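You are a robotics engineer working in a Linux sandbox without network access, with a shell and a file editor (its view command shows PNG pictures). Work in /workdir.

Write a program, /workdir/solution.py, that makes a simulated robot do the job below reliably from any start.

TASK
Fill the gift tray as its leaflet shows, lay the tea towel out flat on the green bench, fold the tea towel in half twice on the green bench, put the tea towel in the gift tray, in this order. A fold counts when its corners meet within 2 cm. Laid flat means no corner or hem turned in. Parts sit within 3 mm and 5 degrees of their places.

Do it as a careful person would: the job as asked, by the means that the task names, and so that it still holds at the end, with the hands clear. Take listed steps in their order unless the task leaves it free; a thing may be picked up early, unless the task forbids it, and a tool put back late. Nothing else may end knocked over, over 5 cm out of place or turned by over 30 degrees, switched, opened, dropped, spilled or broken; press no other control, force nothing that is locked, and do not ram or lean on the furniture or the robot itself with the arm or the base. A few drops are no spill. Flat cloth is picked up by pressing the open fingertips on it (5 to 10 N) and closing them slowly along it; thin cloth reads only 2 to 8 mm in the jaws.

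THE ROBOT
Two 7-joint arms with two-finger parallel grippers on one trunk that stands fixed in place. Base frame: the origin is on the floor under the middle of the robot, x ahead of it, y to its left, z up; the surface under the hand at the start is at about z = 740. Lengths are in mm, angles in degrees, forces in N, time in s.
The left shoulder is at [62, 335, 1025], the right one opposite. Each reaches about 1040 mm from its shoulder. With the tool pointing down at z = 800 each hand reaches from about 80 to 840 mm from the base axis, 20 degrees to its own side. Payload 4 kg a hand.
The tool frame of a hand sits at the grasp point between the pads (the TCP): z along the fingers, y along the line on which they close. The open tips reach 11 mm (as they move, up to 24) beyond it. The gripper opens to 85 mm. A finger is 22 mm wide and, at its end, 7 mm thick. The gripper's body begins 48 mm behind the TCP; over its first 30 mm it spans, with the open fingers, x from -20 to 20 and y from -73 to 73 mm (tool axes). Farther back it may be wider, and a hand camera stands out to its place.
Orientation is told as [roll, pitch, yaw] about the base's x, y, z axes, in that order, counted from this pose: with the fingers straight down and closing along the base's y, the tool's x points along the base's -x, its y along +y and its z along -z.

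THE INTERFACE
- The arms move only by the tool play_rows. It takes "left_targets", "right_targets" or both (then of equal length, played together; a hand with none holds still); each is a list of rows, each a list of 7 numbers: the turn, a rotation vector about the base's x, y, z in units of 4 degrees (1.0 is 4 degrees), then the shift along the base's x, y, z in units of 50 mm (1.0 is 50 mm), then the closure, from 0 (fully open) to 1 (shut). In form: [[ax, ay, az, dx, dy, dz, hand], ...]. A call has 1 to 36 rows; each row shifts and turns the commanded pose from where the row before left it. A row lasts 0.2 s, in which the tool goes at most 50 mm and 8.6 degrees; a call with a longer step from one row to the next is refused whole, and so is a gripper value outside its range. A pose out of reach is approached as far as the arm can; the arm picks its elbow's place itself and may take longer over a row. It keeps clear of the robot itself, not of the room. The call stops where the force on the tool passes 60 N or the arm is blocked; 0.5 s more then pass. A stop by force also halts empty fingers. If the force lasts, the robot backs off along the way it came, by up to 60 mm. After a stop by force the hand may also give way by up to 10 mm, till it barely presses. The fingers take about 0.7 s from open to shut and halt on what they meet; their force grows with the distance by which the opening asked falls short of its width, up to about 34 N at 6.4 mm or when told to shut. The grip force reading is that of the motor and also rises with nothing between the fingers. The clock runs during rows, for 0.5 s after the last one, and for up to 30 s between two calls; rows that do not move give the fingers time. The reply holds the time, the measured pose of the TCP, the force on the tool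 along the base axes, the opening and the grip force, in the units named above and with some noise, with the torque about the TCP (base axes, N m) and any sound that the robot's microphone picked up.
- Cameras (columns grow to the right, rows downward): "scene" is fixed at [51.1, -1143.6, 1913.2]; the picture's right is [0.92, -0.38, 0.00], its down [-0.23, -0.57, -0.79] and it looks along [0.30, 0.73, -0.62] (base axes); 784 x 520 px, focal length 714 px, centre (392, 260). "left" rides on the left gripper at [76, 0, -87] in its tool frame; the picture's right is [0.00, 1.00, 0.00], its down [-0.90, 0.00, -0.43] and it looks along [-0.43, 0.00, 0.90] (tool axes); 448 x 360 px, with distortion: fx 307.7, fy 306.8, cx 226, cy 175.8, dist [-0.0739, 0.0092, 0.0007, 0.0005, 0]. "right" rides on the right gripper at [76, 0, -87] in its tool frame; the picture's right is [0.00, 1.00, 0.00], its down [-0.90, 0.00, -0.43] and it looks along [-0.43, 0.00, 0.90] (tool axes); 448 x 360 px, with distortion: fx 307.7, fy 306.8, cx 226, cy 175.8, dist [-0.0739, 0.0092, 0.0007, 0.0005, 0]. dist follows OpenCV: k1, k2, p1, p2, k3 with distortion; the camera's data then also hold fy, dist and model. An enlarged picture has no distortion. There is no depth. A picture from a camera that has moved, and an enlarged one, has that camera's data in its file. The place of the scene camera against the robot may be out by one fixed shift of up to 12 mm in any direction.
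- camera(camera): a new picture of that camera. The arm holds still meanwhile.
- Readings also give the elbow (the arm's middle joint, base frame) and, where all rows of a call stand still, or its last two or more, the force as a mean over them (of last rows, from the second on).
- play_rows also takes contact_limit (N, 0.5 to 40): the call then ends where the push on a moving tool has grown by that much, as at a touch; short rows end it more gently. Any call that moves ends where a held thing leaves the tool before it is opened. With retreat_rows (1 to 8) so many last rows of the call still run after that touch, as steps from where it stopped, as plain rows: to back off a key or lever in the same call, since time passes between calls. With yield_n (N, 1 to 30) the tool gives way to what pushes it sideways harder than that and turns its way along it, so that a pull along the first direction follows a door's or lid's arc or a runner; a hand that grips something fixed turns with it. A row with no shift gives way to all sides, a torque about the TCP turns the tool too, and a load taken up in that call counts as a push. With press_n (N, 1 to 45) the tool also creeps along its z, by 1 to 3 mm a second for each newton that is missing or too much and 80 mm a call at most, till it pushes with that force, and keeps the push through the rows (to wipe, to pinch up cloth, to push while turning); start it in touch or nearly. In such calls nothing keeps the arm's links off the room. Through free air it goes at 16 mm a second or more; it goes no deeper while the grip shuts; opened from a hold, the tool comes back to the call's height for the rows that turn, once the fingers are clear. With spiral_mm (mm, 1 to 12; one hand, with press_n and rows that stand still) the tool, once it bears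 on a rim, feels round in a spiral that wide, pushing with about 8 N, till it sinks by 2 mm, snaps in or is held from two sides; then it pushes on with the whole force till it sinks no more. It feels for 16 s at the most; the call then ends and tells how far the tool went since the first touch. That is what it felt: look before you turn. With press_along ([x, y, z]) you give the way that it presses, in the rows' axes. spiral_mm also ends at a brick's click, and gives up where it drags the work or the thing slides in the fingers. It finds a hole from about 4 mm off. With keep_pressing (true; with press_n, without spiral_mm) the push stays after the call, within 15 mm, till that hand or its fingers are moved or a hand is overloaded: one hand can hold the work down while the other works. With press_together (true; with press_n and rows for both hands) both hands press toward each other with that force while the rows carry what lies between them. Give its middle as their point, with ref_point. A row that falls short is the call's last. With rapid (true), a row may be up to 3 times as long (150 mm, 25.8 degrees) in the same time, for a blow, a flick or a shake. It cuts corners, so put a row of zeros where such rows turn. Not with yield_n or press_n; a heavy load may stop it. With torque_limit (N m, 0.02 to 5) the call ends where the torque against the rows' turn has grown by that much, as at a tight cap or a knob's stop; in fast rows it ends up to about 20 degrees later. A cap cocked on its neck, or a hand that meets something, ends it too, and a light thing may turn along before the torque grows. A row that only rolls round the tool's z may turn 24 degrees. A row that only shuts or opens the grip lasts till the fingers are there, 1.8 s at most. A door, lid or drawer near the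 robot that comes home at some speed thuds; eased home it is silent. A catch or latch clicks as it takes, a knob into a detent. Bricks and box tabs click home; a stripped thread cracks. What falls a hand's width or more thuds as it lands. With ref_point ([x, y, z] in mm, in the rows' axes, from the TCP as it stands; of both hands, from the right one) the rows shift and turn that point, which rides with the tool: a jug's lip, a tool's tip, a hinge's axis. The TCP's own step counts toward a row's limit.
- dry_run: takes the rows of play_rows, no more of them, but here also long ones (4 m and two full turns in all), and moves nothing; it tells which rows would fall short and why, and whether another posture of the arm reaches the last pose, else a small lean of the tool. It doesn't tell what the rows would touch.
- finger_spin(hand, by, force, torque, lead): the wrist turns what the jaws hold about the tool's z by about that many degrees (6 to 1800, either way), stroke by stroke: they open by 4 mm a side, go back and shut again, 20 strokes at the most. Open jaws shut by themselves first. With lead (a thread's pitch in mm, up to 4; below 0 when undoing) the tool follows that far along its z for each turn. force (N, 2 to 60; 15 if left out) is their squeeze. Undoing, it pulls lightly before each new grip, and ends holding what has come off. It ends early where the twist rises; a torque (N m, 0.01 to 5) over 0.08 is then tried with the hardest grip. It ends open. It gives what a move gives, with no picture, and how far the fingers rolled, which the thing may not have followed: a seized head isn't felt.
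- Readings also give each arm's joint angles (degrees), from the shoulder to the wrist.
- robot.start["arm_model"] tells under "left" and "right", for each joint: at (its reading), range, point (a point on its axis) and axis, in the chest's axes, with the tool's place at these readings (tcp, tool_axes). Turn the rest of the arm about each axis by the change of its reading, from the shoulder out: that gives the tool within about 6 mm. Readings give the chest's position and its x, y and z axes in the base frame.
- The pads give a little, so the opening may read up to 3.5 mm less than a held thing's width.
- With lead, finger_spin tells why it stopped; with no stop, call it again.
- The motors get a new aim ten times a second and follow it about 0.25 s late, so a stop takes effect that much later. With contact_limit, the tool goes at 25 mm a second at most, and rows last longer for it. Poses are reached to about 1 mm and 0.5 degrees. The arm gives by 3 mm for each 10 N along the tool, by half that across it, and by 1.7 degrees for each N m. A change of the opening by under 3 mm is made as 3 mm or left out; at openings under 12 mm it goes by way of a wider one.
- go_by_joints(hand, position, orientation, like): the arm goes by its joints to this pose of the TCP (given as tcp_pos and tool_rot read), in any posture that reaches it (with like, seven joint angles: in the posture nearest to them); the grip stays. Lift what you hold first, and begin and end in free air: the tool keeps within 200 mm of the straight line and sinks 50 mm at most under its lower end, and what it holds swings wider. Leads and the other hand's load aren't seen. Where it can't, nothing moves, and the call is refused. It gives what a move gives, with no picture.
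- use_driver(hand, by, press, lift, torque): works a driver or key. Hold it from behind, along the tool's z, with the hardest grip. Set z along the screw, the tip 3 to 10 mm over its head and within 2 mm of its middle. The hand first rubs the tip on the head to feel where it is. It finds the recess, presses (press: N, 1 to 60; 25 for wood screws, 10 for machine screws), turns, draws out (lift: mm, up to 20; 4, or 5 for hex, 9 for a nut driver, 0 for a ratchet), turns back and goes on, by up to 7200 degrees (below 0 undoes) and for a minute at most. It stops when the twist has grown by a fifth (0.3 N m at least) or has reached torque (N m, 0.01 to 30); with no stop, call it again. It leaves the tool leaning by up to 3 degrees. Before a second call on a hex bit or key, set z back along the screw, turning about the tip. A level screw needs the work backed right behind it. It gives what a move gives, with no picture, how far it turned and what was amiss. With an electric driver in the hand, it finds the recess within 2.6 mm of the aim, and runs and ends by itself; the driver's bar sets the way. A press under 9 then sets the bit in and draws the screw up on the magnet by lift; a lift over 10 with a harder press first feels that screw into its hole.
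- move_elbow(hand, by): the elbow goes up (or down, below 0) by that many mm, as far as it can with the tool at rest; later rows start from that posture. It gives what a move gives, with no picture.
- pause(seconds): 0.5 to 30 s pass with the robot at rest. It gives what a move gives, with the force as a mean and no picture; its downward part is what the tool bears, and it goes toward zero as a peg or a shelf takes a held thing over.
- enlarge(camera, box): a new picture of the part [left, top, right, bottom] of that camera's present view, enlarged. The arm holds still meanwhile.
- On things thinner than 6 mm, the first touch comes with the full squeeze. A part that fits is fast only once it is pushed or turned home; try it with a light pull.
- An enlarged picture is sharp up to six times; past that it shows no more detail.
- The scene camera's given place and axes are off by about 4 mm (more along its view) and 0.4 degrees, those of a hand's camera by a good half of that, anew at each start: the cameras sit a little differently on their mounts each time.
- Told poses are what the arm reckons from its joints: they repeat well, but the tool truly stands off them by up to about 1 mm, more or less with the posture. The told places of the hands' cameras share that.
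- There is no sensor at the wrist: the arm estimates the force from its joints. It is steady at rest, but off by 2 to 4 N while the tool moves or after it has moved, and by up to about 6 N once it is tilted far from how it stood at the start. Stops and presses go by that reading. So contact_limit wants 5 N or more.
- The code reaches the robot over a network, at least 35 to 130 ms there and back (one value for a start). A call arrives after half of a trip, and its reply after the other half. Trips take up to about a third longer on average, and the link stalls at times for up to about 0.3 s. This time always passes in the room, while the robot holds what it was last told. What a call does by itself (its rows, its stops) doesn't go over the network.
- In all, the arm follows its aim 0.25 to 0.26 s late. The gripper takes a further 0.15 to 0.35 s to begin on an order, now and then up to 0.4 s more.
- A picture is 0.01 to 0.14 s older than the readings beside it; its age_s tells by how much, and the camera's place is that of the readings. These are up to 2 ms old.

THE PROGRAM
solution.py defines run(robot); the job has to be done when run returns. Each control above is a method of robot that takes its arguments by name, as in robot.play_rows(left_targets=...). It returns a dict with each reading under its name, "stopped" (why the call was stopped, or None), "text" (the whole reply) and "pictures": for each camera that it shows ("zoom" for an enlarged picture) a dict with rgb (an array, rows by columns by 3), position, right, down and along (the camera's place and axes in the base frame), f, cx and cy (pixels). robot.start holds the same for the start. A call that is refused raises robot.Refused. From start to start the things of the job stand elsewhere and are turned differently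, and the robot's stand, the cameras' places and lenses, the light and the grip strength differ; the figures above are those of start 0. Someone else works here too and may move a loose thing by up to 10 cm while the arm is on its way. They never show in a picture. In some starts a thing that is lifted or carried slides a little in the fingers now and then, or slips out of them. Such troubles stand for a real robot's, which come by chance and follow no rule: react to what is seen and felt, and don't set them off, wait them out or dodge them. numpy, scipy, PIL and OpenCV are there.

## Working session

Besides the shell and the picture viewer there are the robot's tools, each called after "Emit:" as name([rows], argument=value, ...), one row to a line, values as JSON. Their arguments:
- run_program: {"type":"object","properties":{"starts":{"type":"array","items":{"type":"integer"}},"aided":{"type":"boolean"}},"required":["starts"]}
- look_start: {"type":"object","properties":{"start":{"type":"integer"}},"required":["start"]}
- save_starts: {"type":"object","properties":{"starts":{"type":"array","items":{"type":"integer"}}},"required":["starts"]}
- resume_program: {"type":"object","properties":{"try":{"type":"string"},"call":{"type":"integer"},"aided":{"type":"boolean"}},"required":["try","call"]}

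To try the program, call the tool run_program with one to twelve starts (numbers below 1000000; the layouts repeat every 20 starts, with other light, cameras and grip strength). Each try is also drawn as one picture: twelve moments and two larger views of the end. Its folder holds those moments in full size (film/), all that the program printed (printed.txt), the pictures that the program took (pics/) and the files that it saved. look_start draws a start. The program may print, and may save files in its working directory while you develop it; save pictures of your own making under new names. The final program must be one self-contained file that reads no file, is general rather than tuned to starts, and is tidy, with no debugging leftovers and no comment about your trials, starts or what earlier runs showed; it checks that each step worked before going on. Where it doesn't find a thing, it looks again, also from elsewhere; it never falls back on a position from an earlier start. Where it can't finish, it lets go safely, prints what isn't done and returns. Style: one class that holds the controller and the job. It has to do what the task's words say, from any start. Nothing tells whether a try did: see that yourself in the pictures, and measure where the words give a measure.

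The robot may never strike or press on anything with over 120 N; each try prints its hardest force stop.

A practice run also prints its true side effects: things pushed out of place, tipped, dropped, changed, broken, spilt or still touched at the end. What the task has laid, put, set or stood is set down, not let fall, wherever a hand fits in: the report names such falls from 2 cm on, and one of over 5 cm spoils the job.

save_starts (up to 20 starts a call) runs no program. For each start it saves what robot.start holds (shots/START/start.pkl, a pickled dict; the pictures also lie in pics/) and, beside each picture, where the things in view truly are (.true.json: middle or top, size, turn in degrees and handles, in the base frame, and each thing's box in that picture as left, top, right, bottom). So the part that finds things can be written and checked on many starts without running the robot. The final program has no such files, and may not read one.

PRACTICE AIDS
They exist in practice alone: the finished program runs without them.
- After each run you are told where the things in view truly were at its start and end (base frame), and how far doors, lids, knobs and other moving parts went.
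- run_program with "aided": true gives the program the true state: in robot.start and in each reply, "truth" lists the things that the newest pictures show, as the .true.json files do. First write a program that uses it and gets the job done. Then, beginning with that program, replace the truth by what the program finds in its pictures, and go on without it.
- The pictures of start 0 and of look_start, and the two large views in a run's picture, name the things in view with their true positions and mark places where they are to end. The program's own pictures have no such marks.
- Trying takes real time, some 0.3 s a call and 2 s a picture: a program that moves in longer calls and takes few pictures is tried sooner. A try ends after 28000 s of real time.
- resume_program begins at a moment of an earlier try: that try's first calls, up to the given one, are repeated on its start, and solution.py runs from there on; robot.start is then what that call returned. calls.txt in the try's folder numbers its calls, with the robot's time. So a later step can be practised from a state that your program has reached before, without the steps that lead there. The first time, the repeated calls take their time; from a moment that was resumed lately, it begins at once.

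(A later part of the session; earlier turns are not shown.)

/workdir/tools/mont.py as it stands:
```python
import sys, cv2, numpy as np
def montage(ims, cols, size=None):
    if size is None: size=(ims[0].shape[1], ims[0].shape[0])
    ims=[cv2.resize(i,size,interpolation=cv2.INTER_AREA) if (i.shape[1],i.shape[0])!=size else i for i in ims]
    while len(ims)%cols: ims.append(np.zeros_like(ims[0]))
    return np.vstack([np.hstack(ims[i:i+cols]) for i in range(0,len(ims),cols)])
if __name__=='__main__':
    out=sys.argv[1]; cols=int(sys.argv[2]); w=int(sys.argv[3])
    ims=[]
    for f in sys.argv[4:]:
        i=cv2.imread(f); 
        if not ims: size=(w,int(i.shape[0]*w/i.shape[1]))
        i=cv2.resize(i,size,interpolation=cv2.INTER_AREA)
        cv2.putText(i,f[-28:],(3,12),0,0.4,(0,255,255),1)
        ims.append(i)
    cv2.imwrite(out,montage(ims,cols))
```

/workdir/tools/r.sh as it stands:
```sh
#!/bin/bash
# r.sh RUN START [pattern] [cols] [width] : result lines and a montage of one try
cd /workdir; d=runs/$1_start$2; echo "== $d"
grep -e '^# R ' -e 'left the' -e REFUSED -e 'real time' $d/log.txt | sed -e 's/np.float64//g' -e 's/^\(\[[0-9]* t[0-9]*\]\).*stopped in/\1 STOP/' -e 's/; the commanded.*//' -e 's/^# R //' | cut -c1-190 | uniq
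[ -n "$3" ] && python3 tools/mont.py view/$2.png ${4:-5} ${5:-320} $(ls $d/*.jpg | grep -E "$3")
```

View /workdir/view/12.png

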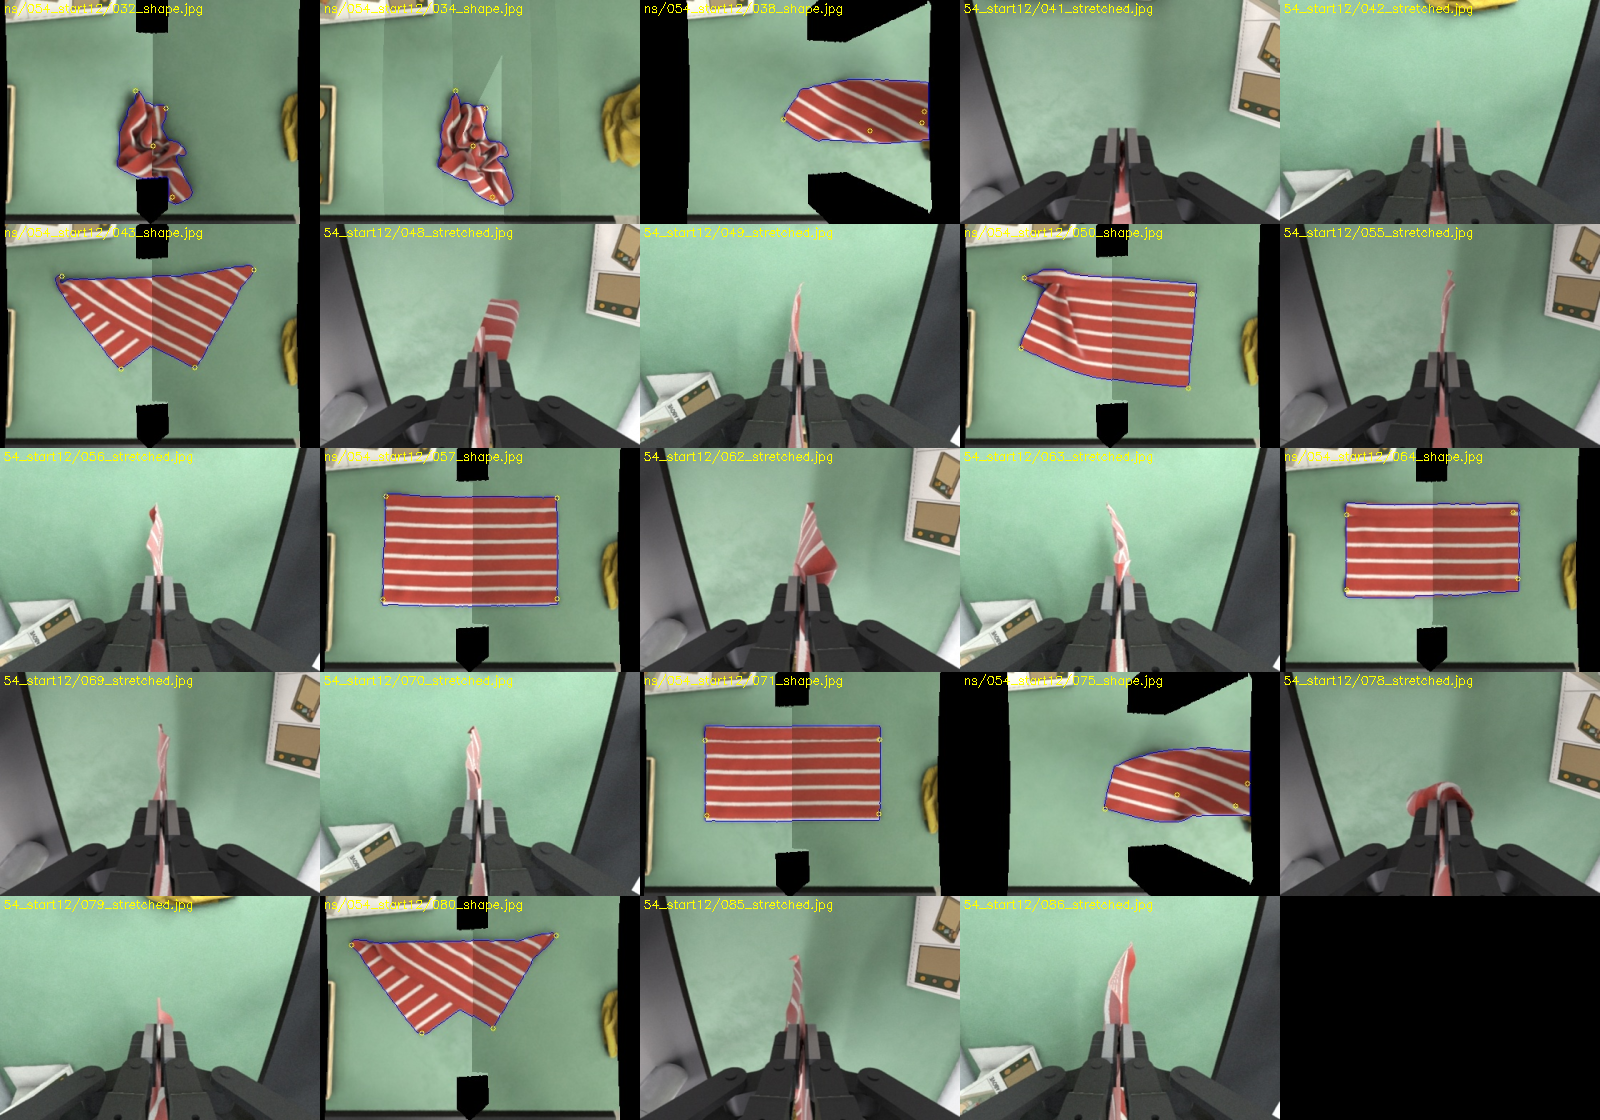

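View /workdir/view/9.png

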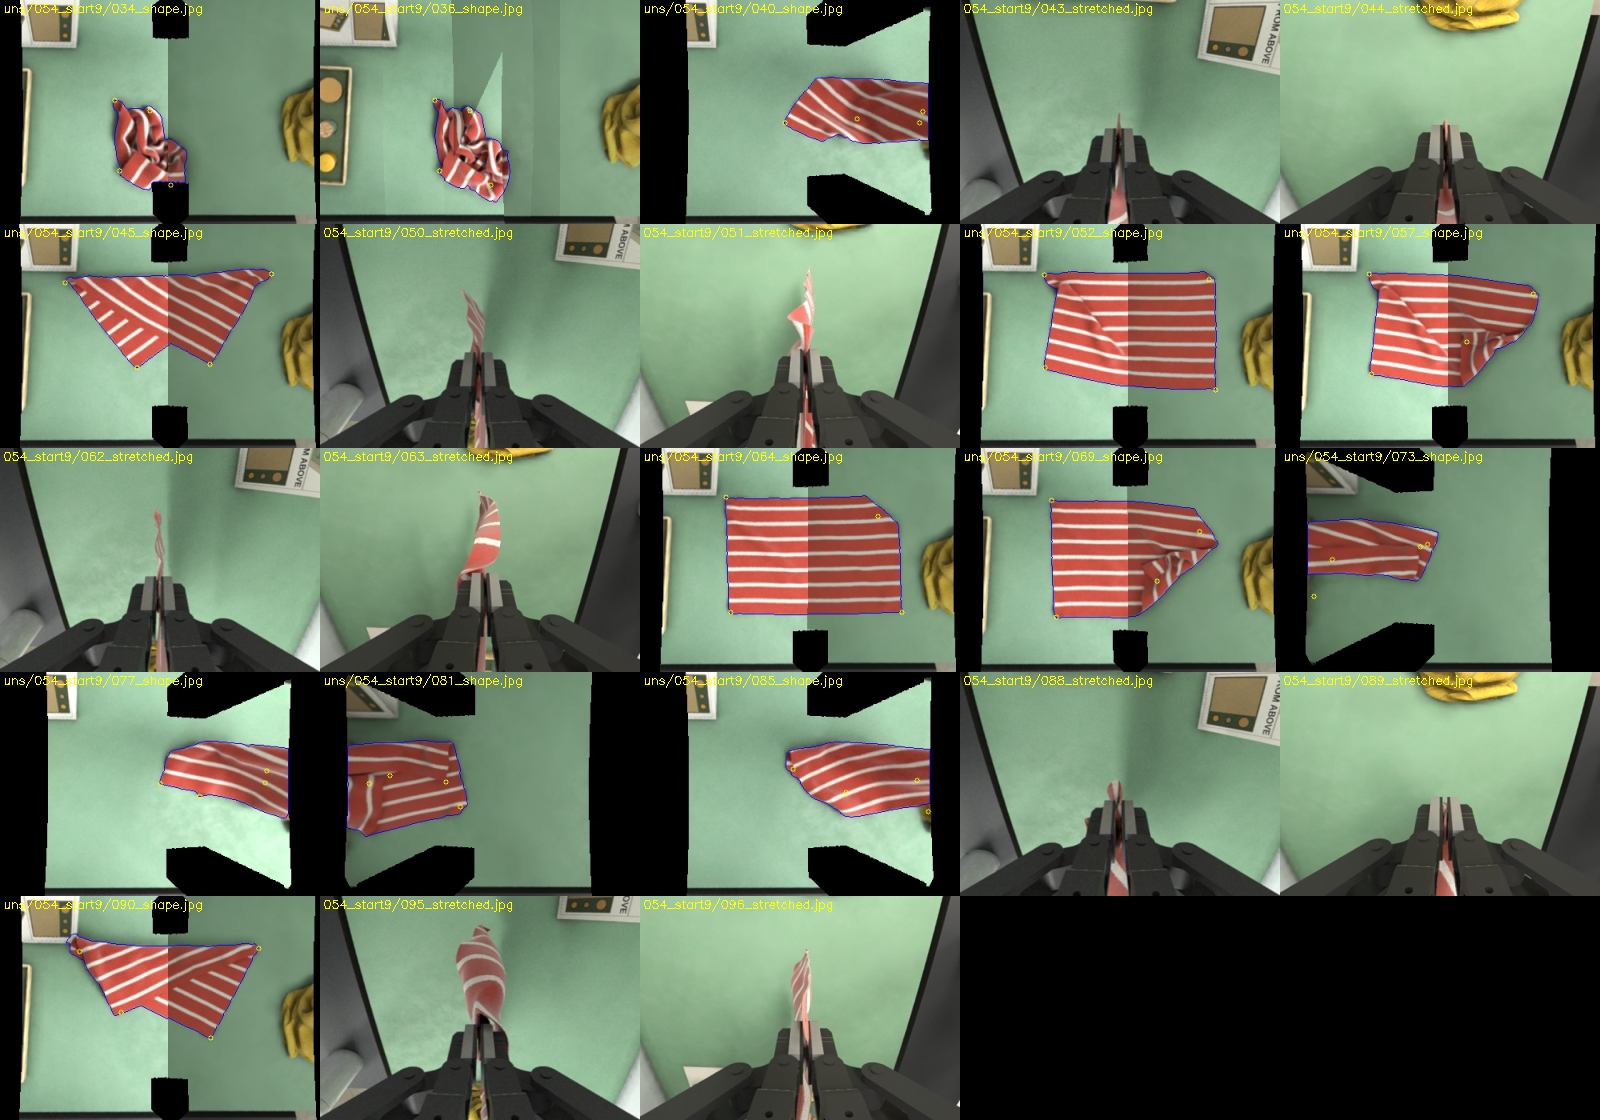

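```bash
cd /workdir && tools/r.sh 054 1 'shape' 6 266 | cut -c1-165 | grep -v -e '^STATE' ;  tools/r.sh 054 3 'shape' 6 266 | cut -c1-165 | grep -v -e '^STATE'
```

```text
== runs/054_start1
press home lid True -0.8194847504687459
press home cork True 0.6805152495312541
zone ((-424.0), (202.0)) [457. -82.] ((27.2), (-82.0))
view TRUE [[534,54,754],[547,-41,741],[427,-246,743],[496,-16,783]] open 0.25 top 793 d [97,243,85,238,319,71]
pinched 178 [1.9] [[522, 31, 740]] TRUE [[537,52,761],[548,-41,741],[427,-246,743],[498,-16,785]] open 0.24 top 793 d [96,244,82,238,318,71]
hanging 182 [1.9] [[437, 113, 1253]] TRUE [[434,86,1269],[408,92,1052],[393,183,811],[438,99,918]] open 0.1 top 1294 d [219,143,351,258,470,137]
view TRUE [[446,-433,1021],[428,-428,789],[424,-91,742],[424,-275,741]] open 0.3 top 1040 d [233,184,322,340,442,160]
pinched 193 [2.4] [[430, -119, 741]] TRUE [[446,-433,1021],[425,-429,790],[425,-93,764],[423,-277,741]] open 0.26 top 1040 d [232,185,321,337,427,160]
tail at 318
stretched 460 198 [2.4, 1.9] [[450, 148, 1060], [450, -312, 1060]] TRUE [[450,-335,1081],[452,-193,856],[449,174,1083],[450,5,855]] open 0.22 top 1100 d [266,284,408
view TRUE [[599,-337,741],[364,-189,741],[590,176,755],[368,4,741]] open 0.58 top 774 d [278,281,412,430,513,193]
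pinched 219 [14.4, 2.4] [[590, 142, 740], [396, -178, 742]] TRUE [[594,-347,741],[383,-196,741],[600,163,755],[372,2,741]] open 0.56 top 772 d [259,279,414,420,510,1
stretched 381 224 [14.8, 1.9] [[449, 108, 1100], [450, -273, 1099]] TRUE [[449,-300,842],[449,-294,1096],[447,132,1113],[400,95,872]] open 0.15 top 1115 d [254,248,3
view TRUE [[329,-301,741],[556,-294,747],[585,124,756],[351,131,742]] open 0.87 top 756 d [227,235,433,419,496,472]
folded? 0 [ -4.4 -35.3 -12.7 -36. ] 1.004 [113. 106.  95. 112.] [1.0, 0.94, 0.93, 1.0]
pinched 249 [7.6, 1.9] [[371, 103, 742], [350, -277, 742]] TRUE [[351,-298,741],[542,-297,747],[574,127,751],[371,112,761]] open 0.81 top 761 d [191,204,411,425,480,
[250 t345] STOP row 4 (left hand): the held thing left the tool
TROUBLE 250 the towel is not in the fingers
view TRUE [[444,-191,764],[488,-305,753],[558,101,751],[330,100,749]] open 0.67 top 782 d [123,228,313,412,314,435]
pinched 267 [2.4, 2.9] [[565, 75, 742], [498, -296, 742]] TRUE [[385,-151,757],[497,-298,756],[569,102,741],[336,104,749]] open 0.64 top 781 d [185,233,260,407,313,4
stretched 386 272 [2.4, 2.9] [[450, 111, 1100], [450, -275, 1100]] TRUE [[456,-310,882],[449,-277,1113],[449,137,1099],[442,106,841]] open 0.11 top 1129 d [233,260,4
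view TRUE [[354,-319,743],[572,-291,743],[549,136,744],[313,108,748]] open 0.87 top 756 d [220,238,429,428,495,476]
folded? 0 [ -6.7 -33.5  -9.8 -43.9] 1.013 [115. 108. 101. 105.] [1.0, 0.98, 0.99, 0.99]
pinched 297 [8.8, 2.9] [[336, 84, 742], [372, -291, 741]] TRUE [[373,-313,741],[566,-291,743],[541,140,744],[335,94,761]] open 0.82 top 761 d [194,212,409,432,483,44
[298 t408] STOP row 4 (left hand): the held thing left the tool
TROUBLE 298 the towel is not in the fingers
view TRUE [[394,-145,752],[522,-295,748],[536,128,744],[304,90,751]] open 0.7 top 781 d [197,235,252,423,308,442]
pinched 314 [3.1] [[516, -270, 743]] TRUE [[398,-177,770],[513,-279,741],[537,126,744],[304,88,751]] open 0.7 top 779 d [156,236,282,406,334,422]
hanging 318 [3.1] [[438, 112, 1254]] TRUE [[471,101,1072],[439,104,1250],[395,170,909],[360,108,852]] open 0.12 top 1281 d [181,91,247,350,193,406]
view TRUE [[435,-437,820],[448,-417,998],[464,-188,743],[321,-200,750]] open 0.25 top 1021 d [180,144,272,343,262,353]
pinched 329 [4.8] [[367, -169, 742]] TRUE [[433,-439,820],[447,-417,998],[446,-182,743],[348,-185,750]] open 0.22 top 1021 d [180,98,277,347,269,354]
tail at 279
hanging 337 [2.9] [[437, -338, 1255]] TRUE [[433,-287,870],[398,-226,826],[499,-391,1099],[471,-331,1245]] open 0.17 top 1284 d [83,160,379,335,260,438]
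view TRUE [[426,22,745],[438,14,741],[458,138,841],[479,187,991]] open 0.18 top 1031 d [15,159,301,161,154,307]
pinched 348 [7.2] [[461, 17, 743]] TRUE [[457,28,744],[458,23,740],[454,137,840],[479,187,991]] open 0.16 top 1031 d [6,161,295,152,145,301]
tail at 184
hanging 356 [4.3] [[437, 111, 1254]] TRUE [[436,123,1256],[443,116,1238],[510,166,923],[406,177,937]] open 0.07 top 1302 d [21,106,325,326,344,309]
view TRUE [[445,-397,1001],[448,-409,983],[519,-219,763],[408,-218,742]] open 0.16 top 1047 d [22,113,317,299,306,310]
pinched 367 [6.5] [[466, -220, 742]] TRUE [[445,-397,1001],[448,-409,983],[497,-214,744],[437,-224,741]] open 0.14 top 1047 d [22,61,312,312,320,305]
tail at 216
hanging 375 [3.1] [[437, -338, 1255]] TRUE [[444,-357,941],[445,-424,934],[424,-347,1230],[427,-364,1243]] open 0.11 top 1303 d [67,22,303,307,290,315]
view TRUE [[458,54,743],[390,-8,751],[426,172,972],[437,160,976]] open 0.15 top 1051 d [92,17,257,287,260,285]
pinched 386 [11.5] [[399, 19, 743]] TRUE [[464,69,751],[397,-5,754],[426,173,972],[436,160,977]] open 0.13 top 1051 d [100,17,245,283,247,280]
tail at 192
TROUBLE 391 no two opposite corners were found
view TRUE [[439,-119,747],[465,-202,773],[438,-141,741],[365,-53,744]] open 0.22 top 817 d [91,114,99,74,23,182]
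pinched 407 [12.8] [[416, -51, 742]] TRUE [[438,-118,749],[464,-201,774],[437,-141,741],[391,-52,741]] open 0.19 top 816 d [90,100,81,74,24,169]
hanging 411 [2.4] [[438, 112, 1253]] TRUE [[425,89,853],[441,188,813],[445,97,1055],[452,54,1223]] open 0.14 top 1269 d [108,174,373,259,203,431]
view TRUE [[433,-182,741],[406,-113,753],[497,-452,810],[457,-472,980]] open 0.28 top 1019 d [75,176,377,356,286,428]
pinched 422 [14.4] [[419, -132, 742]] TRUE [[431,-183,741],[419,-136,761],[495,-453,810],[457,-472,980]] open 0.27 top 1019 d [52,175,376,330,286,403]
tail at 303
hanging 430 [13.7] [[437, -339, 1255]] TRUE [[493,-358,1011],[429,-337,1267],[522,-342,881],[373,-284,786]] open 0.13 top 1267 d [265,186,266,397,134,487]
view TRUE [[504,144,769],[444,171,1014],[579,44,742],[374,-30,741]] open 0.29 top 1014 d [254,218,219,329,128,346]
pinched 441 [2.4] [[390, -7, 741]] TRUE [[505,146,768],[444,171,1014],[579,44,743],[381,-22,744]] open 0.28 top 1014 d [255,209,210,328,128,338]
tail at 218
hanging 449 [2.4] [[436, 113, 1253]] TRUE [[387,107,857],[452,91,783],[452,73,1012],[436,126,1260]] open 0.14 top 1269 d [100,254,406,230,171,479]
view TRUE [[428,-187,742],[429,-116,751],[473,-440,769],[449,-394,1003]] open 0.37 top 1015 d [72,240,334,327,258,376]
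pinched 460 [6.0] [[438, -139, 742]] TRUE [[428,-185,764],[440,-152,765],[473,-435,768],[449,-394,1003]] open 0.33 top 1015 d [35,240,318,285,254,340]
tail at 294
hanging 468 [2.4] [[437, -339, 1254]] TRUE [[430,-407,1004],[427,-323,1274],[393,-307,869],[496,-322,763]] open 0.13 top 1274 d [283,149,264,407,172,516]
view TRUE [[362,173,753],[446,179,1029],[477,-15,747],[465,-135,750]] open 0.31 top 1029 d [289,121,325,344,220,420]
pinched 479 [5.5] [[499, -109, 741]] TRUE [[368,177,752],[446,179,1029],[474,-19,751],[487,-118,740]] open 0.27 top 1029 d [288,100,318,342,223,416]
tail at 312
stretched 457 484 [2.4, 3.6] [[449, 147, 1061], [451, -310, 1060]] TRUE [[430,23,852],[449,149,1089],[433,-195,916],[443,-304,1048]] open 0.23 top 1089 d [269,171,38
# real time 2808
== runs/054_start3
press home lid True -0.6194847504687004
press home cork True 0.6805152495312541
zone ((-372.0), (238.0)) [455. -90.] ((28.0), (-90.0))
view TRUE [[546,92,755],[538,6,751],[345,-95,741],[296,12,741]] open 0.29 top 798 d [86,118,263,218,275,242]
pinched 171 [2.9] [[527, 69, 740]] TRUE [[544,88,763],[540,9,742],[345,-95,741],[295,12,741]] open 0.28 top 797 d [82,118,261,221,271,245]
hanging 175 [2.4] [[436, 153, 1254]] TRUE [[430,123,1273],[450,167,1158],[392,153,842],[449,132,937]] open 0.08 top 1300 d [125,113,337,322,434,224]
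view TRUE [[445,-380,1028],[470,-317,894],[421,-125,741],[458,-223,742]] open 0.23 top 1048 d [150,105,327,250,385,179]
pinched 186 [3.1] [[357, -155, 742]] TRUE [[445,-381,1028],[469,-316,894],[394,-134,741],[454,-225,741]] open 0.21 top 1048 d [151,109,327,249,382,179]
tail at 247
hanging 194 [3.1] [[435, -286, 1255]] TRUE [[467,-190,819],[442,-246,866],[470,-320,1202],[434,-288,1123]] open 0.09 top 1277 d [77,93,321,345,404,261]
view TRUE [[406,25,741],[453,45,743],[445,202,934],[414,224,891]] open 0.24 top 1019 d [51,57,249,247,265,236]
pinched 205 [13.2] [[530, 63, 742]] TRUE [[425,30,741],[468,57,743],[446,203,933],[415,225,890]] open 0.22 top 1019 d [51,57,246,241,259,229]
tail at 195
hanging 213 [12.7] [[435, 151, 1255]] TRUE [[413,146,1141],[419,161,1157],[426,152,844],[453,175,829]] open 0.12 top 1272 d [23,39,316,313,297,330]
view TRUE [[405,-363,890],[412,-339,907],[441,-183,741],[445,-124,741]] open 0.27 top 1019 d [30,59,284,230,236,274]
pinched 224 [11.3] [[487, -134, 743]] TRUE [[395,-373,892],[411,-340,906],[444,-189,741],[469,-140,740]] open 0.25 top 1019 d [39,55,288,226,243,266]
tail at 249
hanging 232 [11.5] [[435, -287, 1255]] TRUE [[424,-255,861],[443,-347,812],[438,-256,1064],[442,-282,1214]] open 0.13 top 1267 d [106,152,354,268,203,407]
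view TRUE [[425,-6,741],[419,-89,751],[459,279,814],[448,236,964]] open 0.35 top 1017 d [84,156,330,375,296,390]
pinched 243 [2.9] [[429, -63, 741]] TRUE [[417,-6,741],[416,-84,761],[449,279,813],[446,236,963]] open 0.31 top 1017 d [81,156,330,368,296,380]
tail at 303
TROUBLE 248 no two opposite corners were found
view TRUE [[455,-201,741],[452,-216,789],[471,-78,741],[413,21,741]] open 0.27 top 794 d [50,115,226,147,124,245]
pinched 264 [4.1] [[447, 14, 742]] TRUE [[454,-203,741],[458,-203,791],[468,-68,741],[441,6,742]] open 0.24 top 795 d [50,79,209,144,136,215]
hanging 268 [4.1] [[435, -286, 1256]] TRUE [[401,-321,891],[457,-385,852],[433,-274,1111],[433,-294,1259]] open 0.13 top 1283 d [94,149,370,283,227,418]
view TRUE [[390,10,741],[489,-89,741],[465,251,853],[444,203,1000]] open 0.27 top 1027 d [140,156,327,359,276,393]
pinched 279 [1.9] [[488, -63, 740]] TRUE [[389,11,741],[489,-71,763],[467,249,853],[444,203,1000]] open 0.25 top 1027 d [131,156,327,333,274,365]
tail at 304
hanging 287 [1.9] [[435, 153, 1254]] TRUE [[434,165,1028],[430,139,1273],[442,158,882],[450,217,810]] open 0.14 top 1278 d [246,93,225,392,146,470]
view TRUE [[428,-341,759],[445,-365,1022],[432,-188,741],[475,-53,742]] open 0.28 top 1022 d [265,142,292,332,154,420]
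pinched 298 [6.5] [[454, -65, 742]] TRUE [[429,-337,759],[445,-365,1022],[430,-192,742],[453,-68,740]] open 0.25 top 1022 d [265,126,271,329,146,410]
tail at 316
stretched 459 303 [4.3, 1.9] [[450, 140, 1060], [450, -320, 1060]] TRUE [[463,-168,841],[450,-328,1083],[439,32,852],[450,134,1056]] open 0.2 top 1085 d [290,228,371
view TRUE [[356,-166,741],[591,-321,755],[360,33,745],[585,138,741]] open 0.59 top 772 d [282,248,381,423,199,459]
pinched 324 [2.4, 2.4] [[391, 24, 742], [591, -287, 741]] TRUE [[368,-177,741],[608,-309,765],[378,42,753],[579,138,741]] open 0.55 top 774 d [275,223,379,420,220,44
stretched 347 329 [2.4, 2.4] [[448, 83, 1100], [450, -264, 1100]] TRUE [[403,-269,858],[449,-291,1125],[448,63,1110],[407,68,853]] open 0.09 top 1125 d [272,260,337,
view TRUE [[324,-286,741],[613,-286,745],[616,86,768],[339,94,755]] open 0.89 top 768 d [289,277,381,373,474,469]
folded? 0 [-39.    1.2 -49.9  -4. ] 1.024 [110. 116. 105. 103.] [0.97, 0.98, 0.98, 1.0]
pinched 354 [1.9, 1.9] [[352, 84, 743], [345, -261, 742]] TRUE [[346,-282,741],[607,-286,745],[598,89,769],[351,95,757]] open 0.84 top 769 d [261,247,377,376,449,459
stretched 365 359 [1.7, 1.9] [[449, 93, 1099], [450, -272, 1100]] TRUE [[464,-283,1096],[469,-290,840],[496,92,827],[450,104,1114]] open 0.1 top 1116 d [256,291,388,
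view TRUE [[601,-287,751],[317,-293,743],[311,69,741],[587,80,741]] open 0.9 top 763 d [284,276,367,362,459,460]
pinched 384 [1.9, 1.9] [[330, 61, 742], [337, -267, 741]] TRUE [[599,-290,741],[337,-288,744],[315,87,741],[584,80,741]] open 0.86 top 760 d [262,269,370,376,472,443
stretched 342 389 [1.9, 1.9] [[449, 81, 1100], [450, -261, 1100]] TRUE [[452,-268,811],[449,-284,1095],[407,113,1103],[457,120,824]] open 0.08 top 1113 d [284,284,38
view TRUE [[282,-271,750],[575,-284,742],[582,92,758],[303,95,747]] open 0.93 top 760 d [293,279,367,376,471,467]
folded? 0 [-34.9  -1.7 -41.9  11.6] 1.008 [111. 113.  99.  93.] [0.98, 0.98, 1.0, 0.99]
TROUBLE 404 the towel lies out of reach
view TRUE [[282,-271,750],[575,-284,742],[582,92,758],[303,95,747]] open 0.93 top 760 d [293,279,367,376,471,467]
folded? 0 [-34.9  -0.9 -41.9  10.8] 1.008 [109. 112.  95.  94.] [0.98, 0.98, 1.0, 0.99]
pinched 416 [1.9] [[562, -267, 744]] TRUE [[310,-294,748],[569,-276,753],[588,81,756],[307,76,747]] open 0.87 top 759 d [260,281,370,358,467,439]
hanging 420 [1.9] [[530, -219, 969]] TRUE [[464,-311,741],[542,-222,976],[613,37,756],[336,14,747]] open 0.62 top 980 d [263,278,349,347,379,388]
view TRUE [[496,142,762],[444,226,1005],[597,144,758],[336,64,758]] open 0.3 top 1011 d [262,273,178,302,101,315]
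pinched 431 [4.1] [[359, 7, 742]] TRUE [[494,124,769],[444,226,1005],[588,119,755],[340,60,763]] open 0.27 top 1011 d [262,255,167,308,95,311]
tail at 248
hanging 439 [3.6] [[435, 153, 1254]] TRUE [[412,105,996],[367,154,875],[461,164,975],[434,150,1177]] open 0.13 top 1277 d [138,204,188,138,80,309]
view TRUE [[377,-408,744],[374,-174,750],[485,-310,741],[432,-351,925]] open 0.14 top 1027 d [234,196,198,176,146,256]
pinched 450 [3.1] [[418, -186, 742]] TRUE [[374,-407,745],[403,-185,740],[486,-314,741],[431,-350,925]] open 0.11 top 1027 d [224,195,197,153,146,249]
tail at 197
hanging 458 [3.1] [[436, -286, 1255]] TRUE [[451,-296,1064],[432,-298,1245],[438,-303,1018],[450,-354,935]] open 0.14 top 1300 d [182,98,141,227,48,316]
view TRUE [[469,194,790],[438,206,986],[436,188,751],[484,39,741]] open 0.18 top 1042 d [199,157,163,236,51,300]
pinched 469 [4.8] [[495, 57, 742]] TRUE [[471,193,789],[438,206,986],[436,190,749],[498,48,741]] open 0.15 top 1041 d [200,155,155,238,53,298]
tail at 187
hanging 477 [4.3] [[435, 152, 1255]] TRUE [[414,116,930],[422,228,858],[406,127,1019],[434,144,1252]] open 0.14 top 1271 d [133,235,324,191,90,403]
view TRUE [[397,-251,742],[428,-113,752],[436,-347,751],[444,-363,1001]] open 0.26 top 1020 d [142,251,286,234,104,353]
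pinched 488 [5.3] [[442, -115, 743]] TRUE [[397,-252,742],[441,-120,740],[430,-342,751],[444,-363,1001]] open 0.25 top 1020 d [139,251,286,223,96,357]
tail at 264
TROUBLE 493 no two opposite corners were found
# real time 2742
```

View /workdir/view/1.png

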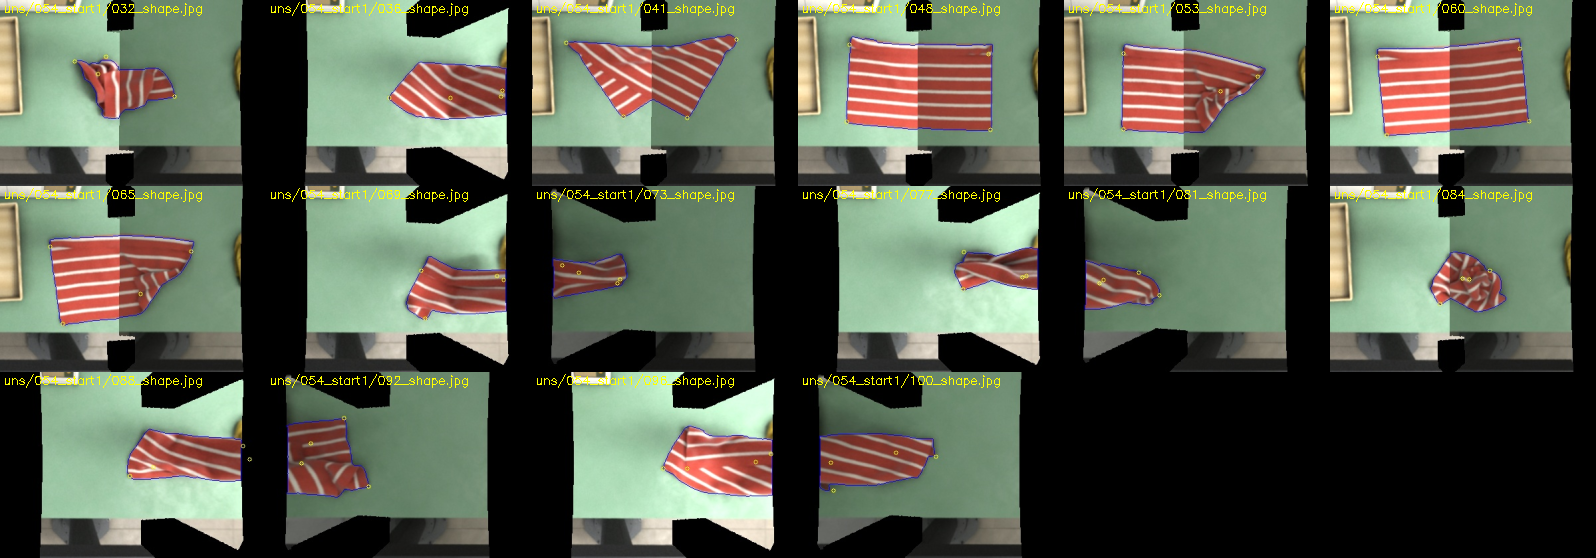

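View /workdir/view/3.png

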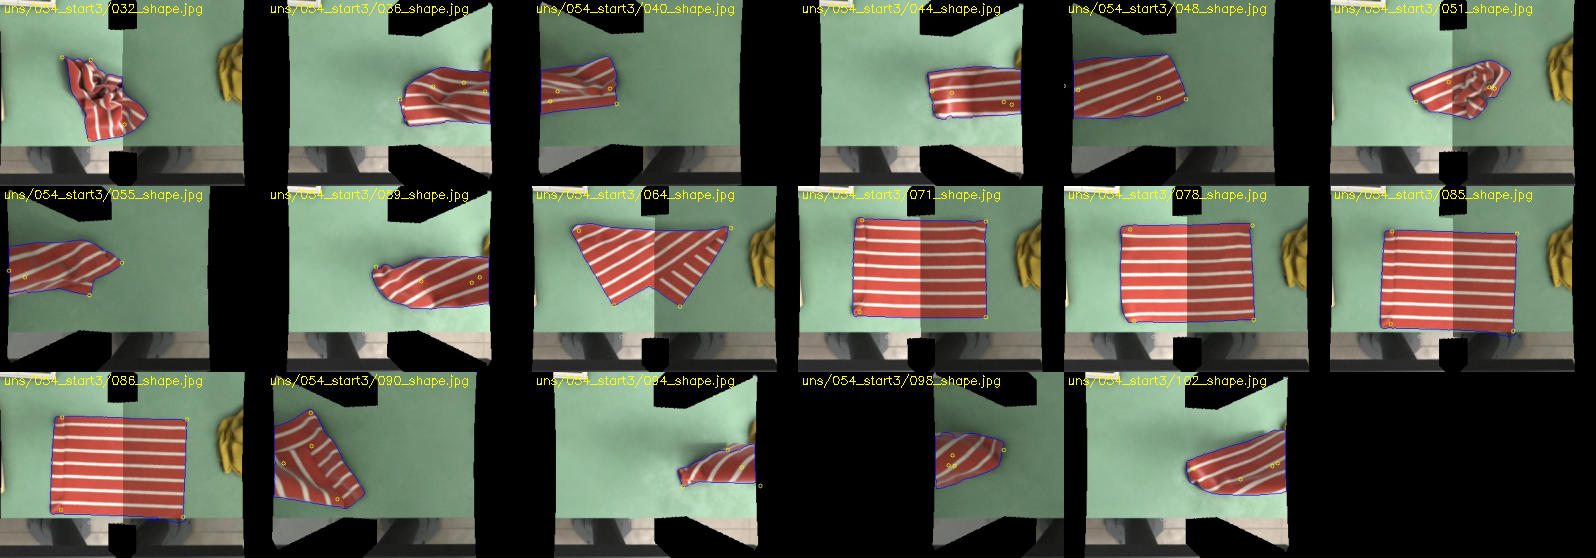

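```bash
cd /workdir && for f in c5 c6 c7; do echo "== $f"; cat exp/$f.py | cut -c1-170; done; for r in 013 014 015 016 017; do echo $r; grep -h 'TRUE towel' runs/${r}_start7/log.txt | tail -3 | cut -c1-120; done; python3 tools/lg.py 054:1 '^\[24[6-9]' 8 all | cut -c1-260
```

```text
== c5
def experiment(j):
    j.resume()
    j.move({'left':((500,80,1080),(90,0,0)),'right':((500,-292,1080),(-90,0,0))},still=3)
    for k in range(6):
        j.shift('left',(0,5,0),still=3)
        j.note('F',j.position('left')[1]-j.position('right')[1],j.state['left_wrist_force'],j.state['right_wrist_force'])
        if k%2: j.snap('edge',('scene',),(300,60,700,330))
    j.shift('left',(0,-8,0))
    d=j.position('left')[1]-j.position('right')[1]
    def to(x,z,tilt=0,**k): j.move({'left':((x,80,z),(90,0,0)),'right':((x,80-d,z),(-90,tilt,0))},**k)
    to(300,1090,-20); to(195,1090,-30,still=3); j.snap('front',('left',))
    to(195,960,-30,step=25); j.snap('front',('left',))
    to(330,830,-20,step=25); to(480,790,0,step=20); to(570,771,0,step=20)
    j.snap('down',('right','left'))
    j.set_opening(HANDS,45)
    j.move({h:(j.position(h)+(25,0,40),None) for h in HANDS}); j.rise(900)
    j.move({'left':((430,200,1100),(90,0,0)),'right':((430,-130,1150),(-90,12,0))},still=2)
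    c=j.snap('flat',('right',))
== c6
def experiment(j):
    j.resume()
    def look():
        j.picture('right'); return np.array(j.truth['tea towel']['own_corners'])
    c=look()
    for vl,vr,far in (((40,30,0),(40,30,1),0),((30,22,1),(30,22,0),1),((36,40,1),(50,36,1),0)):
        A,B,C,D=c[:,:2]
        if far: A,B,C,D=B,A,D,C
        f=j.unit(B+C-A-D); e=j.unit(A-D); y=j.heading(f if not far else -f)
        j.hpinch({'left':(A-17*e,f,y+90,*vl),'right':(D+17*e,f,y-90,*vr)})
        j.move({h:(j.position(h)+(0,0,45)+j.at(25*f,0),None) for h in HANDS},still=2)
        j.snap('lift',('left','right')); c2=look()
        il,ir=(1,2) if far else (0,3)
        j.note('TRUE',vl,'L',j.opening('left'),c2[il]-j.position('left'),vr,'R',j.opening('right'),c2[ir]-j.position('right'),'moved',(c2-c)[[0,3] if far else [1,2],:2].r
        j.move({h:(j.at(j.position(h)[:2]-45*f,770),None) for h in HANDS},step=20)
        j.set_opening(HANDS,36)
        j.move({h:(j.position(h)+(0,0,40)-j.at(20*f,0),None) for h in HANDS}); j.rise(860); j.settle(*HANDS)
        c=j.snap('after',('left','right'))
== c7
def experiment(j):
    j.resume()
    def look():
        j.picture('right'); return np.array(j.truth['tea towel']['own_corners'])
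    c=look()
    A,B,C,D=c[:,:2]
    f=j.unit(A+D-B-C); e=j.unit(A-D); y=j.heading(-f)
    j.hpinch({'left':(B-17*e,f,y+90,36,28,0),'right':(C+17*e,f,y-90,42,32,0)})
    c=j.snap('pinched',('left','right')); A,B,C,D=c[:,:2]
    j.arc({'left':A-17*e-14*f,'right':D+17*e-16*f},115)
    j.snap('over',('left','right'))
    j.set_opening(HANDS,36)
    j.move({h:(j.position(h)+(0,0,40)+j.at(10*f,0),None) for h in HANDS}); j.rise(900)
    j.move({'left':((430,250,1000),(90,0,0)),'right':((380,-130,1100),(-90,12,0))},still=2)
    c=j.snap('fold1',('right',)); A,B,C,D=c[:,:2]
    j.note('FOLD1',j.n)
    g=j.unit(A+B-C-D); s=np.array([g[1],-g[0]])
    j.hpinch({'right':((C+D)/2+70*s,g,j.heading(g)-90,40,32,0)})
    c=j.snap('pinched',('right',)); A,B,C,D=c[:,:2]
    j.arc({'right':(A+B)/2+70*s-16*g},170,776)
    j.snap('over',('right',))
    j.set_opening(['right'],40)
    j.shift('right',j.at(10*g,40)); j.rise(900)
    j.move({'right':((380,-20,1000),(-90,20,0))},still=2)
    c=j.snap('fold2',('right',)); A,B,C,D=c[:,:2]
    j.note('FOLD2',j.n)
    j.go('right',(450,-330,1000),(-90,0,0))
    sp=(A+B+C+D)/4+70*s-208*g
    j.hpinch({'left':(sp,g,j.heading(g)+90,46,32,0)})
    j.snap('pinched',('left',))
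    j.go('left',j.at(sp+120*g,1030),step=20,still=3)
    j.go('right',(380,-260,900),(-90,60,0),still=2)
    j.snap('hang',('right',))
013
# TRUE towel [[483, 152, 742], [302, 132, 758], [308, -272, 759], [570, -240, 749]] 0.81 776.0
# TRUE towel [[471, 159, 741], [475, 161, 766], [577, -256, 752], [570, -229, 740]] 0.33 773.0
# TRUE towel [[456, 160, 741], [462, 147, 785], [601, -239, 749], [565, -227, 741]] 0.39 785.0
014
# TRUE towel [[161, 128, 688], [196, 80, 936], [194, -326, 938], [208, -289, 648]] 0.11 945.0
# TRUE towel [[317, 135, 750], [571, 80, 748], [570, -313, 747], [290, -297, 741]] 0.96 759.0
# TRUE towel [[317, 135, 752], [591, 100, 748], [577, -314, 751], [290, -297, 741]] 0.98 754.0
015
# TRUE towel [[300, 118, 753], [587, 113, 747], [599, -308, 741], [314, -315, 741]] 0.99 753.0
# TRUE towel [[362, 110, 768], [597, 109, 746], [609, -313, 741], [373, -316, 784]] 0.9 800.0
# TRUE towel [[301, 116, 741], [584, 106, 747], [586, -319, 741], [297, -315, 741]] 0.98 750.0
016
# TRUE towel [[308, 93, 741], [598, 84, 747], [509, 92, 744], [529, -76, 765]] 0.44 789.0
# TRUE towel [[308, 93, 741], [598, 84, 747], [509, 92, 744], [529, -76, 765]] 0.44 789.0
# TRUE towel [[308, 93, 741], [598, 84, 747], [509, 92, 744], [529, -76, 765]] 0.44 789.0
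017
# TRUE towel [[306, 105, 741], [282, 85, 743], [287, 130, 744], [329, 116, 774]] 0.26 774.0
# TRUE towel [[307, 92, 741], [282, 75, 744], [295, 118, 747], [325, 92, 768]] 0.26 778.0
# TRUE towel [[302, 14, 800], [299, 28, 806], [330, 52, 792], [347, 64, 831]] 0.09 1018.0
[246 t340] {press_n: 8, dn} L p[362.1 104.4 763.6] a[-93 0 0] F[-1.3 0.1 6.6] o40.8 g0.8 R p[341.1 -276.8 763.8] a[87 0 0] F[-1.2 -0.9 5.8] o40.8 g0.8 
[247 t343] {press_n: 8, dn} L p[370.9 103.3 766] a[-93 0 0] F[-2.7 -1.4 7.3] o7.6 g4.6 R p[350.2 -276.9 765.7] a[87 0 0] F[-2.6 1.3 9.4] o1.9 g24.7 
051 052 # R pinched 249 [7.6, 1.9] [[371, 103, 742], [350, -277, 742]] TRUE [[351,-298,741],[542,-297,747],[574,127,751],[371,112,761]] open 0.81 top 761 d [191,204,411,425,480,444]
[250 t345]  L p[370.8 99.4 874.7] a[-93 0 0] F[-1.6 -0.3 -1.8] o0.0 g17.6 R p[350.9 -271.4 875.7] a[87 0 0] F[-0.8 -0.5 -0.5] o1.9 g24.3  | STOP r 4 (left hand): the held thing left the tool
# R TROUBLE 250 the towel is not in the fingers
[251 t346]  R p[427.0 -181.5 875.7] a[87 0 0] F[-1.8 -1.4 -0.7] o1.9 g24.7 
[252 t348]  R p[427.2 -181.6 793.6] a[87 0 0] F[-0.2 0.4 -0.3] o1.9 g24.6 
[253 t350]  R p[427.0 -181.6 793.8] a[87 0 0] F[-0.1 0.4 -0.6] o40.0 g0.1 
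```

```bash
cd /workdir && d=runs/054_start1; d9=runs/054_start9; d2=runs/054_start12; python3 tools/mont.py view/a.png 4 400 $d/049_corner.jpg $d/051_pinched.jpg $d/061_corner.jpg $d/063_pinched.jpg $d9/053_corner.jpg $d9/055_pinched.jpg $d2/051_corner.jpg $d2/053_pinched.jpg; grep -h '^# corner' $d/log.txt | sed -n '5,10p'
```

```text
# corner [350. 128.] [351.8 129.8] true minus seen [[-1.0, 1.0, 2.0], [233.0, -6.0, 16.0]]
# corner [ 330. -300.] [ 329.4 -300.5] true minus seen [[-0.0, -1.0, 1.0], [227.0, 6.0, 7.0]]
# corner [584.  92.] [586.7  96. ] true minus seen [[-29.0, 5.0, 11.0], [-257.0, 4.0, 9.0]]
# corner [ 512. -324.] [ 512.1 -322.9] true minus seen [[-24.0, 18.0, 13.0], [-68.0, 132.0, 24.0]]
# corner [314. 110.] [315.  107.2] true minus seen [[-2.0, 1.0, 8.0], [234.0, 29.0, 4.0]]
# corner [ 356. -316.] [ 354.3 -317.3] true minus seen [[-0.0, -2.0, 3.0], [218.0, 26.0, 3.0]]
```

View /workdir/view/a.png

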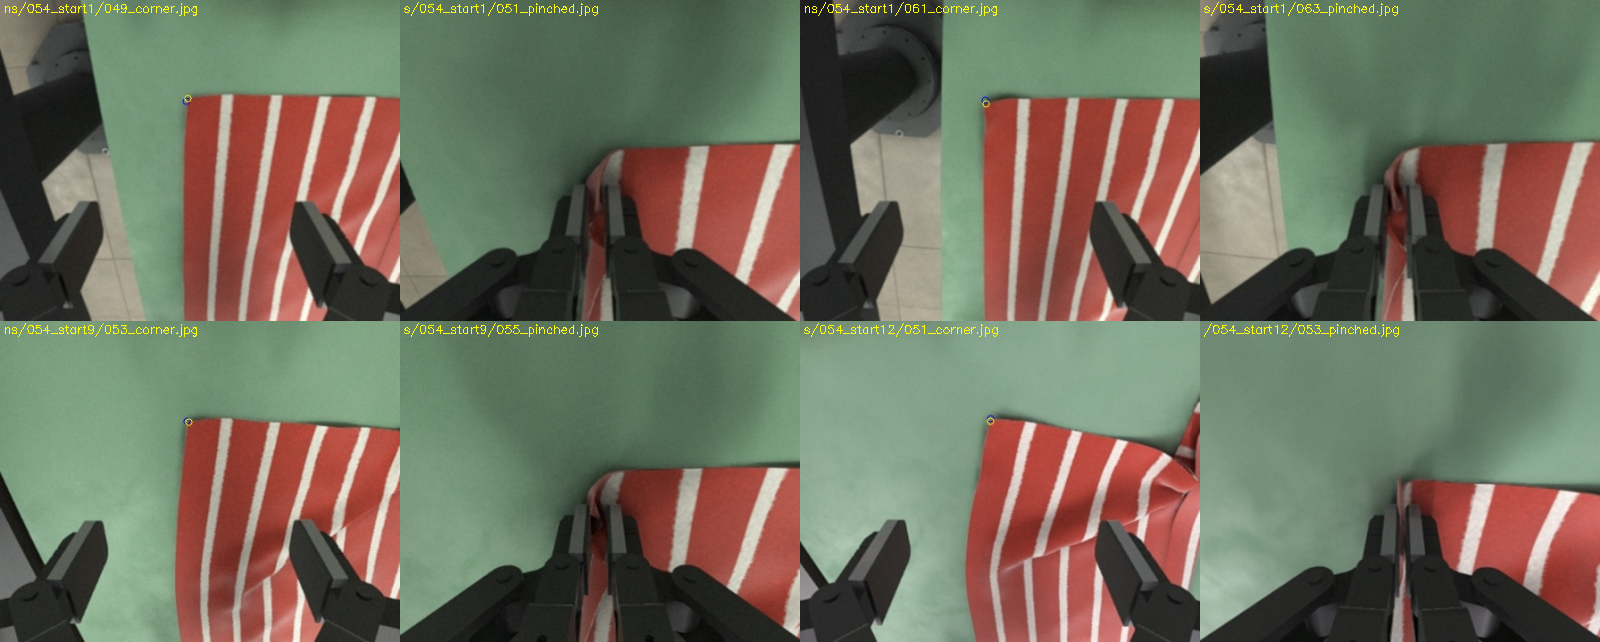

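```bash
cd /workdir && cat > /tmp/q.py <<'EOF'
import re,glob
for f in sorted(glob.glob('runs/05[34]*/log.txt')):
    L=[l for l in open(f)]
    calls=[(i,l) for i,l in enumerate(L) if l.startswith('[') and ' camera ' not in l]
    for i,l in enumerate(L):
        if l.startswith('# R pinched'):
            k=max(n for n,(j,_) in enumerate(calls) if j<i)
            def og(s): return dict((h,(float(o),float(g),float(z),float(fz))) for h,z,fz,o,g in re.findall(r' ([LR]) p\[\S+ \S+ (\S+)\].*?F\[\S+ \S+ (\S+)\] o(\S+) g(\S+)',s))
            a,p=og(calls[k][1]),og(calls[k-1][1]); b=og(calls[k+1][1]) if k+1<len(calls) else {}
            t=lambda s:int(re.search(r' t(\d+)',s).group(1))
            for h in a:
                if a[h][0]>5: print(f[5:16],calls[k][1].split()[0],h,'from',p.get(h,('',))[0],'o,g,z,Fz',a[h],'->',b.get(h,(0,0))[:2])
EOF
python3 /tmp/q.py
```

```text
053_start7/ [58 L from 65.5 o,g,z,Fz (10.8, 22.5, 766.2, 7.1) -> (3.6, 4.2)
053_start7/ [78 R from 64.8 o,g,z,Fz (7.6, 5.2, 766.1, 8.1) -> (3.1, 25.0)
053_start7/ [112 L from 65.2 o,g,z,Fz (12.0, 19.6, 764.2, 7.9) -> (1.9, 24.5)
053_start7/ [152 L from 65.5 o,g,z,Fz (34.0, 0.5, 764.0, 3.8) -> (0.0, 19.1)
053_start7/ [152 R from 65.2 o,g,z,Fz (43.6, 0.0, 764.8, -0.3) -> (6.8, 6.7)
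054_start1/ [217 L from 40.4 o,g,z,Fz (14.4, 24.0, 764.4, 8.2) -> (14.4, 23.3)
054_start1/ [247 L from 40.8 o,g,z,Fz (7.6, 4.6, 766.0, 7.3) -> (0.0, 17.6)
054_start1/ [295 L from 41.2 o,g,z,Fz (8.8, 5.9, 765.8, 8.1) -> (0.0, 14.8)
054_start1/ [347 R from 64.0 o,g,z,Fz (7.2, 23.2, 767.0, 8.1) -> (7.2, 21.8)
054_start1/ [366 L from 65.2 o,g,z,Fz (6.5, 4.1, 765.8, 7.9) -> (3.1, 27.5)
054_start1/ [385 R from 65.2 o,g,z,Fz (11.5, 26.2, 766.8, 7.7) -> (7.6, 22.4)
054_start1/ [406 R from 64.3 o,g,z,Fz (12.8, 26.6, 766.0, 7.2) -> (12.8, 26.1)
054_start1/ [421 L from 65.2 o,g,z,Fz (14.4, 27.9, 765.9, 7.9) -> (13.7, 27.7)
054_start1/ [459 L from 65.2 o,g,z,Fz (6.0, 3.0, 765.8, 7.4) -> (2.4, 27.7)
054_start1/ [478 R from 64.8 o,g,z,Fz (5.5, 3.5, 765.5, 7.5) -> (3.6, 27.9)
054_start12 [285 R from 40.9 o,g,z,Fz (12.1, 41.5, 766.0, 8.7) -> (2.3, 44.5)
054_start12 [315 L from 40.3 o,g,z,Fz (12.1, 42.2, 766.2, 6.1) -> (2.3, 44.8)
054_start3/ [204 R from 64.8 o,g,z,Fz (13.2, 24.6, 766.5, 8.3) -> (13.2, 24.3)
054_start3/ [223 L from 64.8 o,g,z,Fz (11.3, 26.5, 766.9, 8.0) -> (10.8, 26.3)
054_start3/ [297 L from 64.3 o,g,z,Fz (6.5, 17.5, 765.9, 8.1) -> (5.5, 16.1)
054_start3/ [487 L from 64.8 o,g,z,Fz (5.3, 5.6, 766.9, 8.1) -> (2.4, 26.5)
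054_start9/ [232 R from 40.4 o,g,z,Fz (7.2, 4.9, 765.9, 7.8) -> (2.4, 37.0)
054_start9/ [262 L from 40.8 o,g,z,Fz (7.6, 5.1, 765.7, 7.2) -> (0.0, 20.8)
054_start9/ [310 L from 40.8 o,g,z,Fz (8.0, 3.3, 765.7, 9.8) -> (0.0, 29.7)
054_start9/ [381 R from 64.4 o,g,z,Fz (12.8, 33.3, 765.9, 7.5) -> (12.8, 33.4)
054_start9/ [400 L from 64.8 o,g,z,Fz (8.0, 2.8, 766.0, 7.4) -> (3.6, 32.0)
054_start9/ [425 R from 40.4 o,g,z,Fz (11.6, 30.7, 765.7, 7.5) -> (11.6, 31.1)
```

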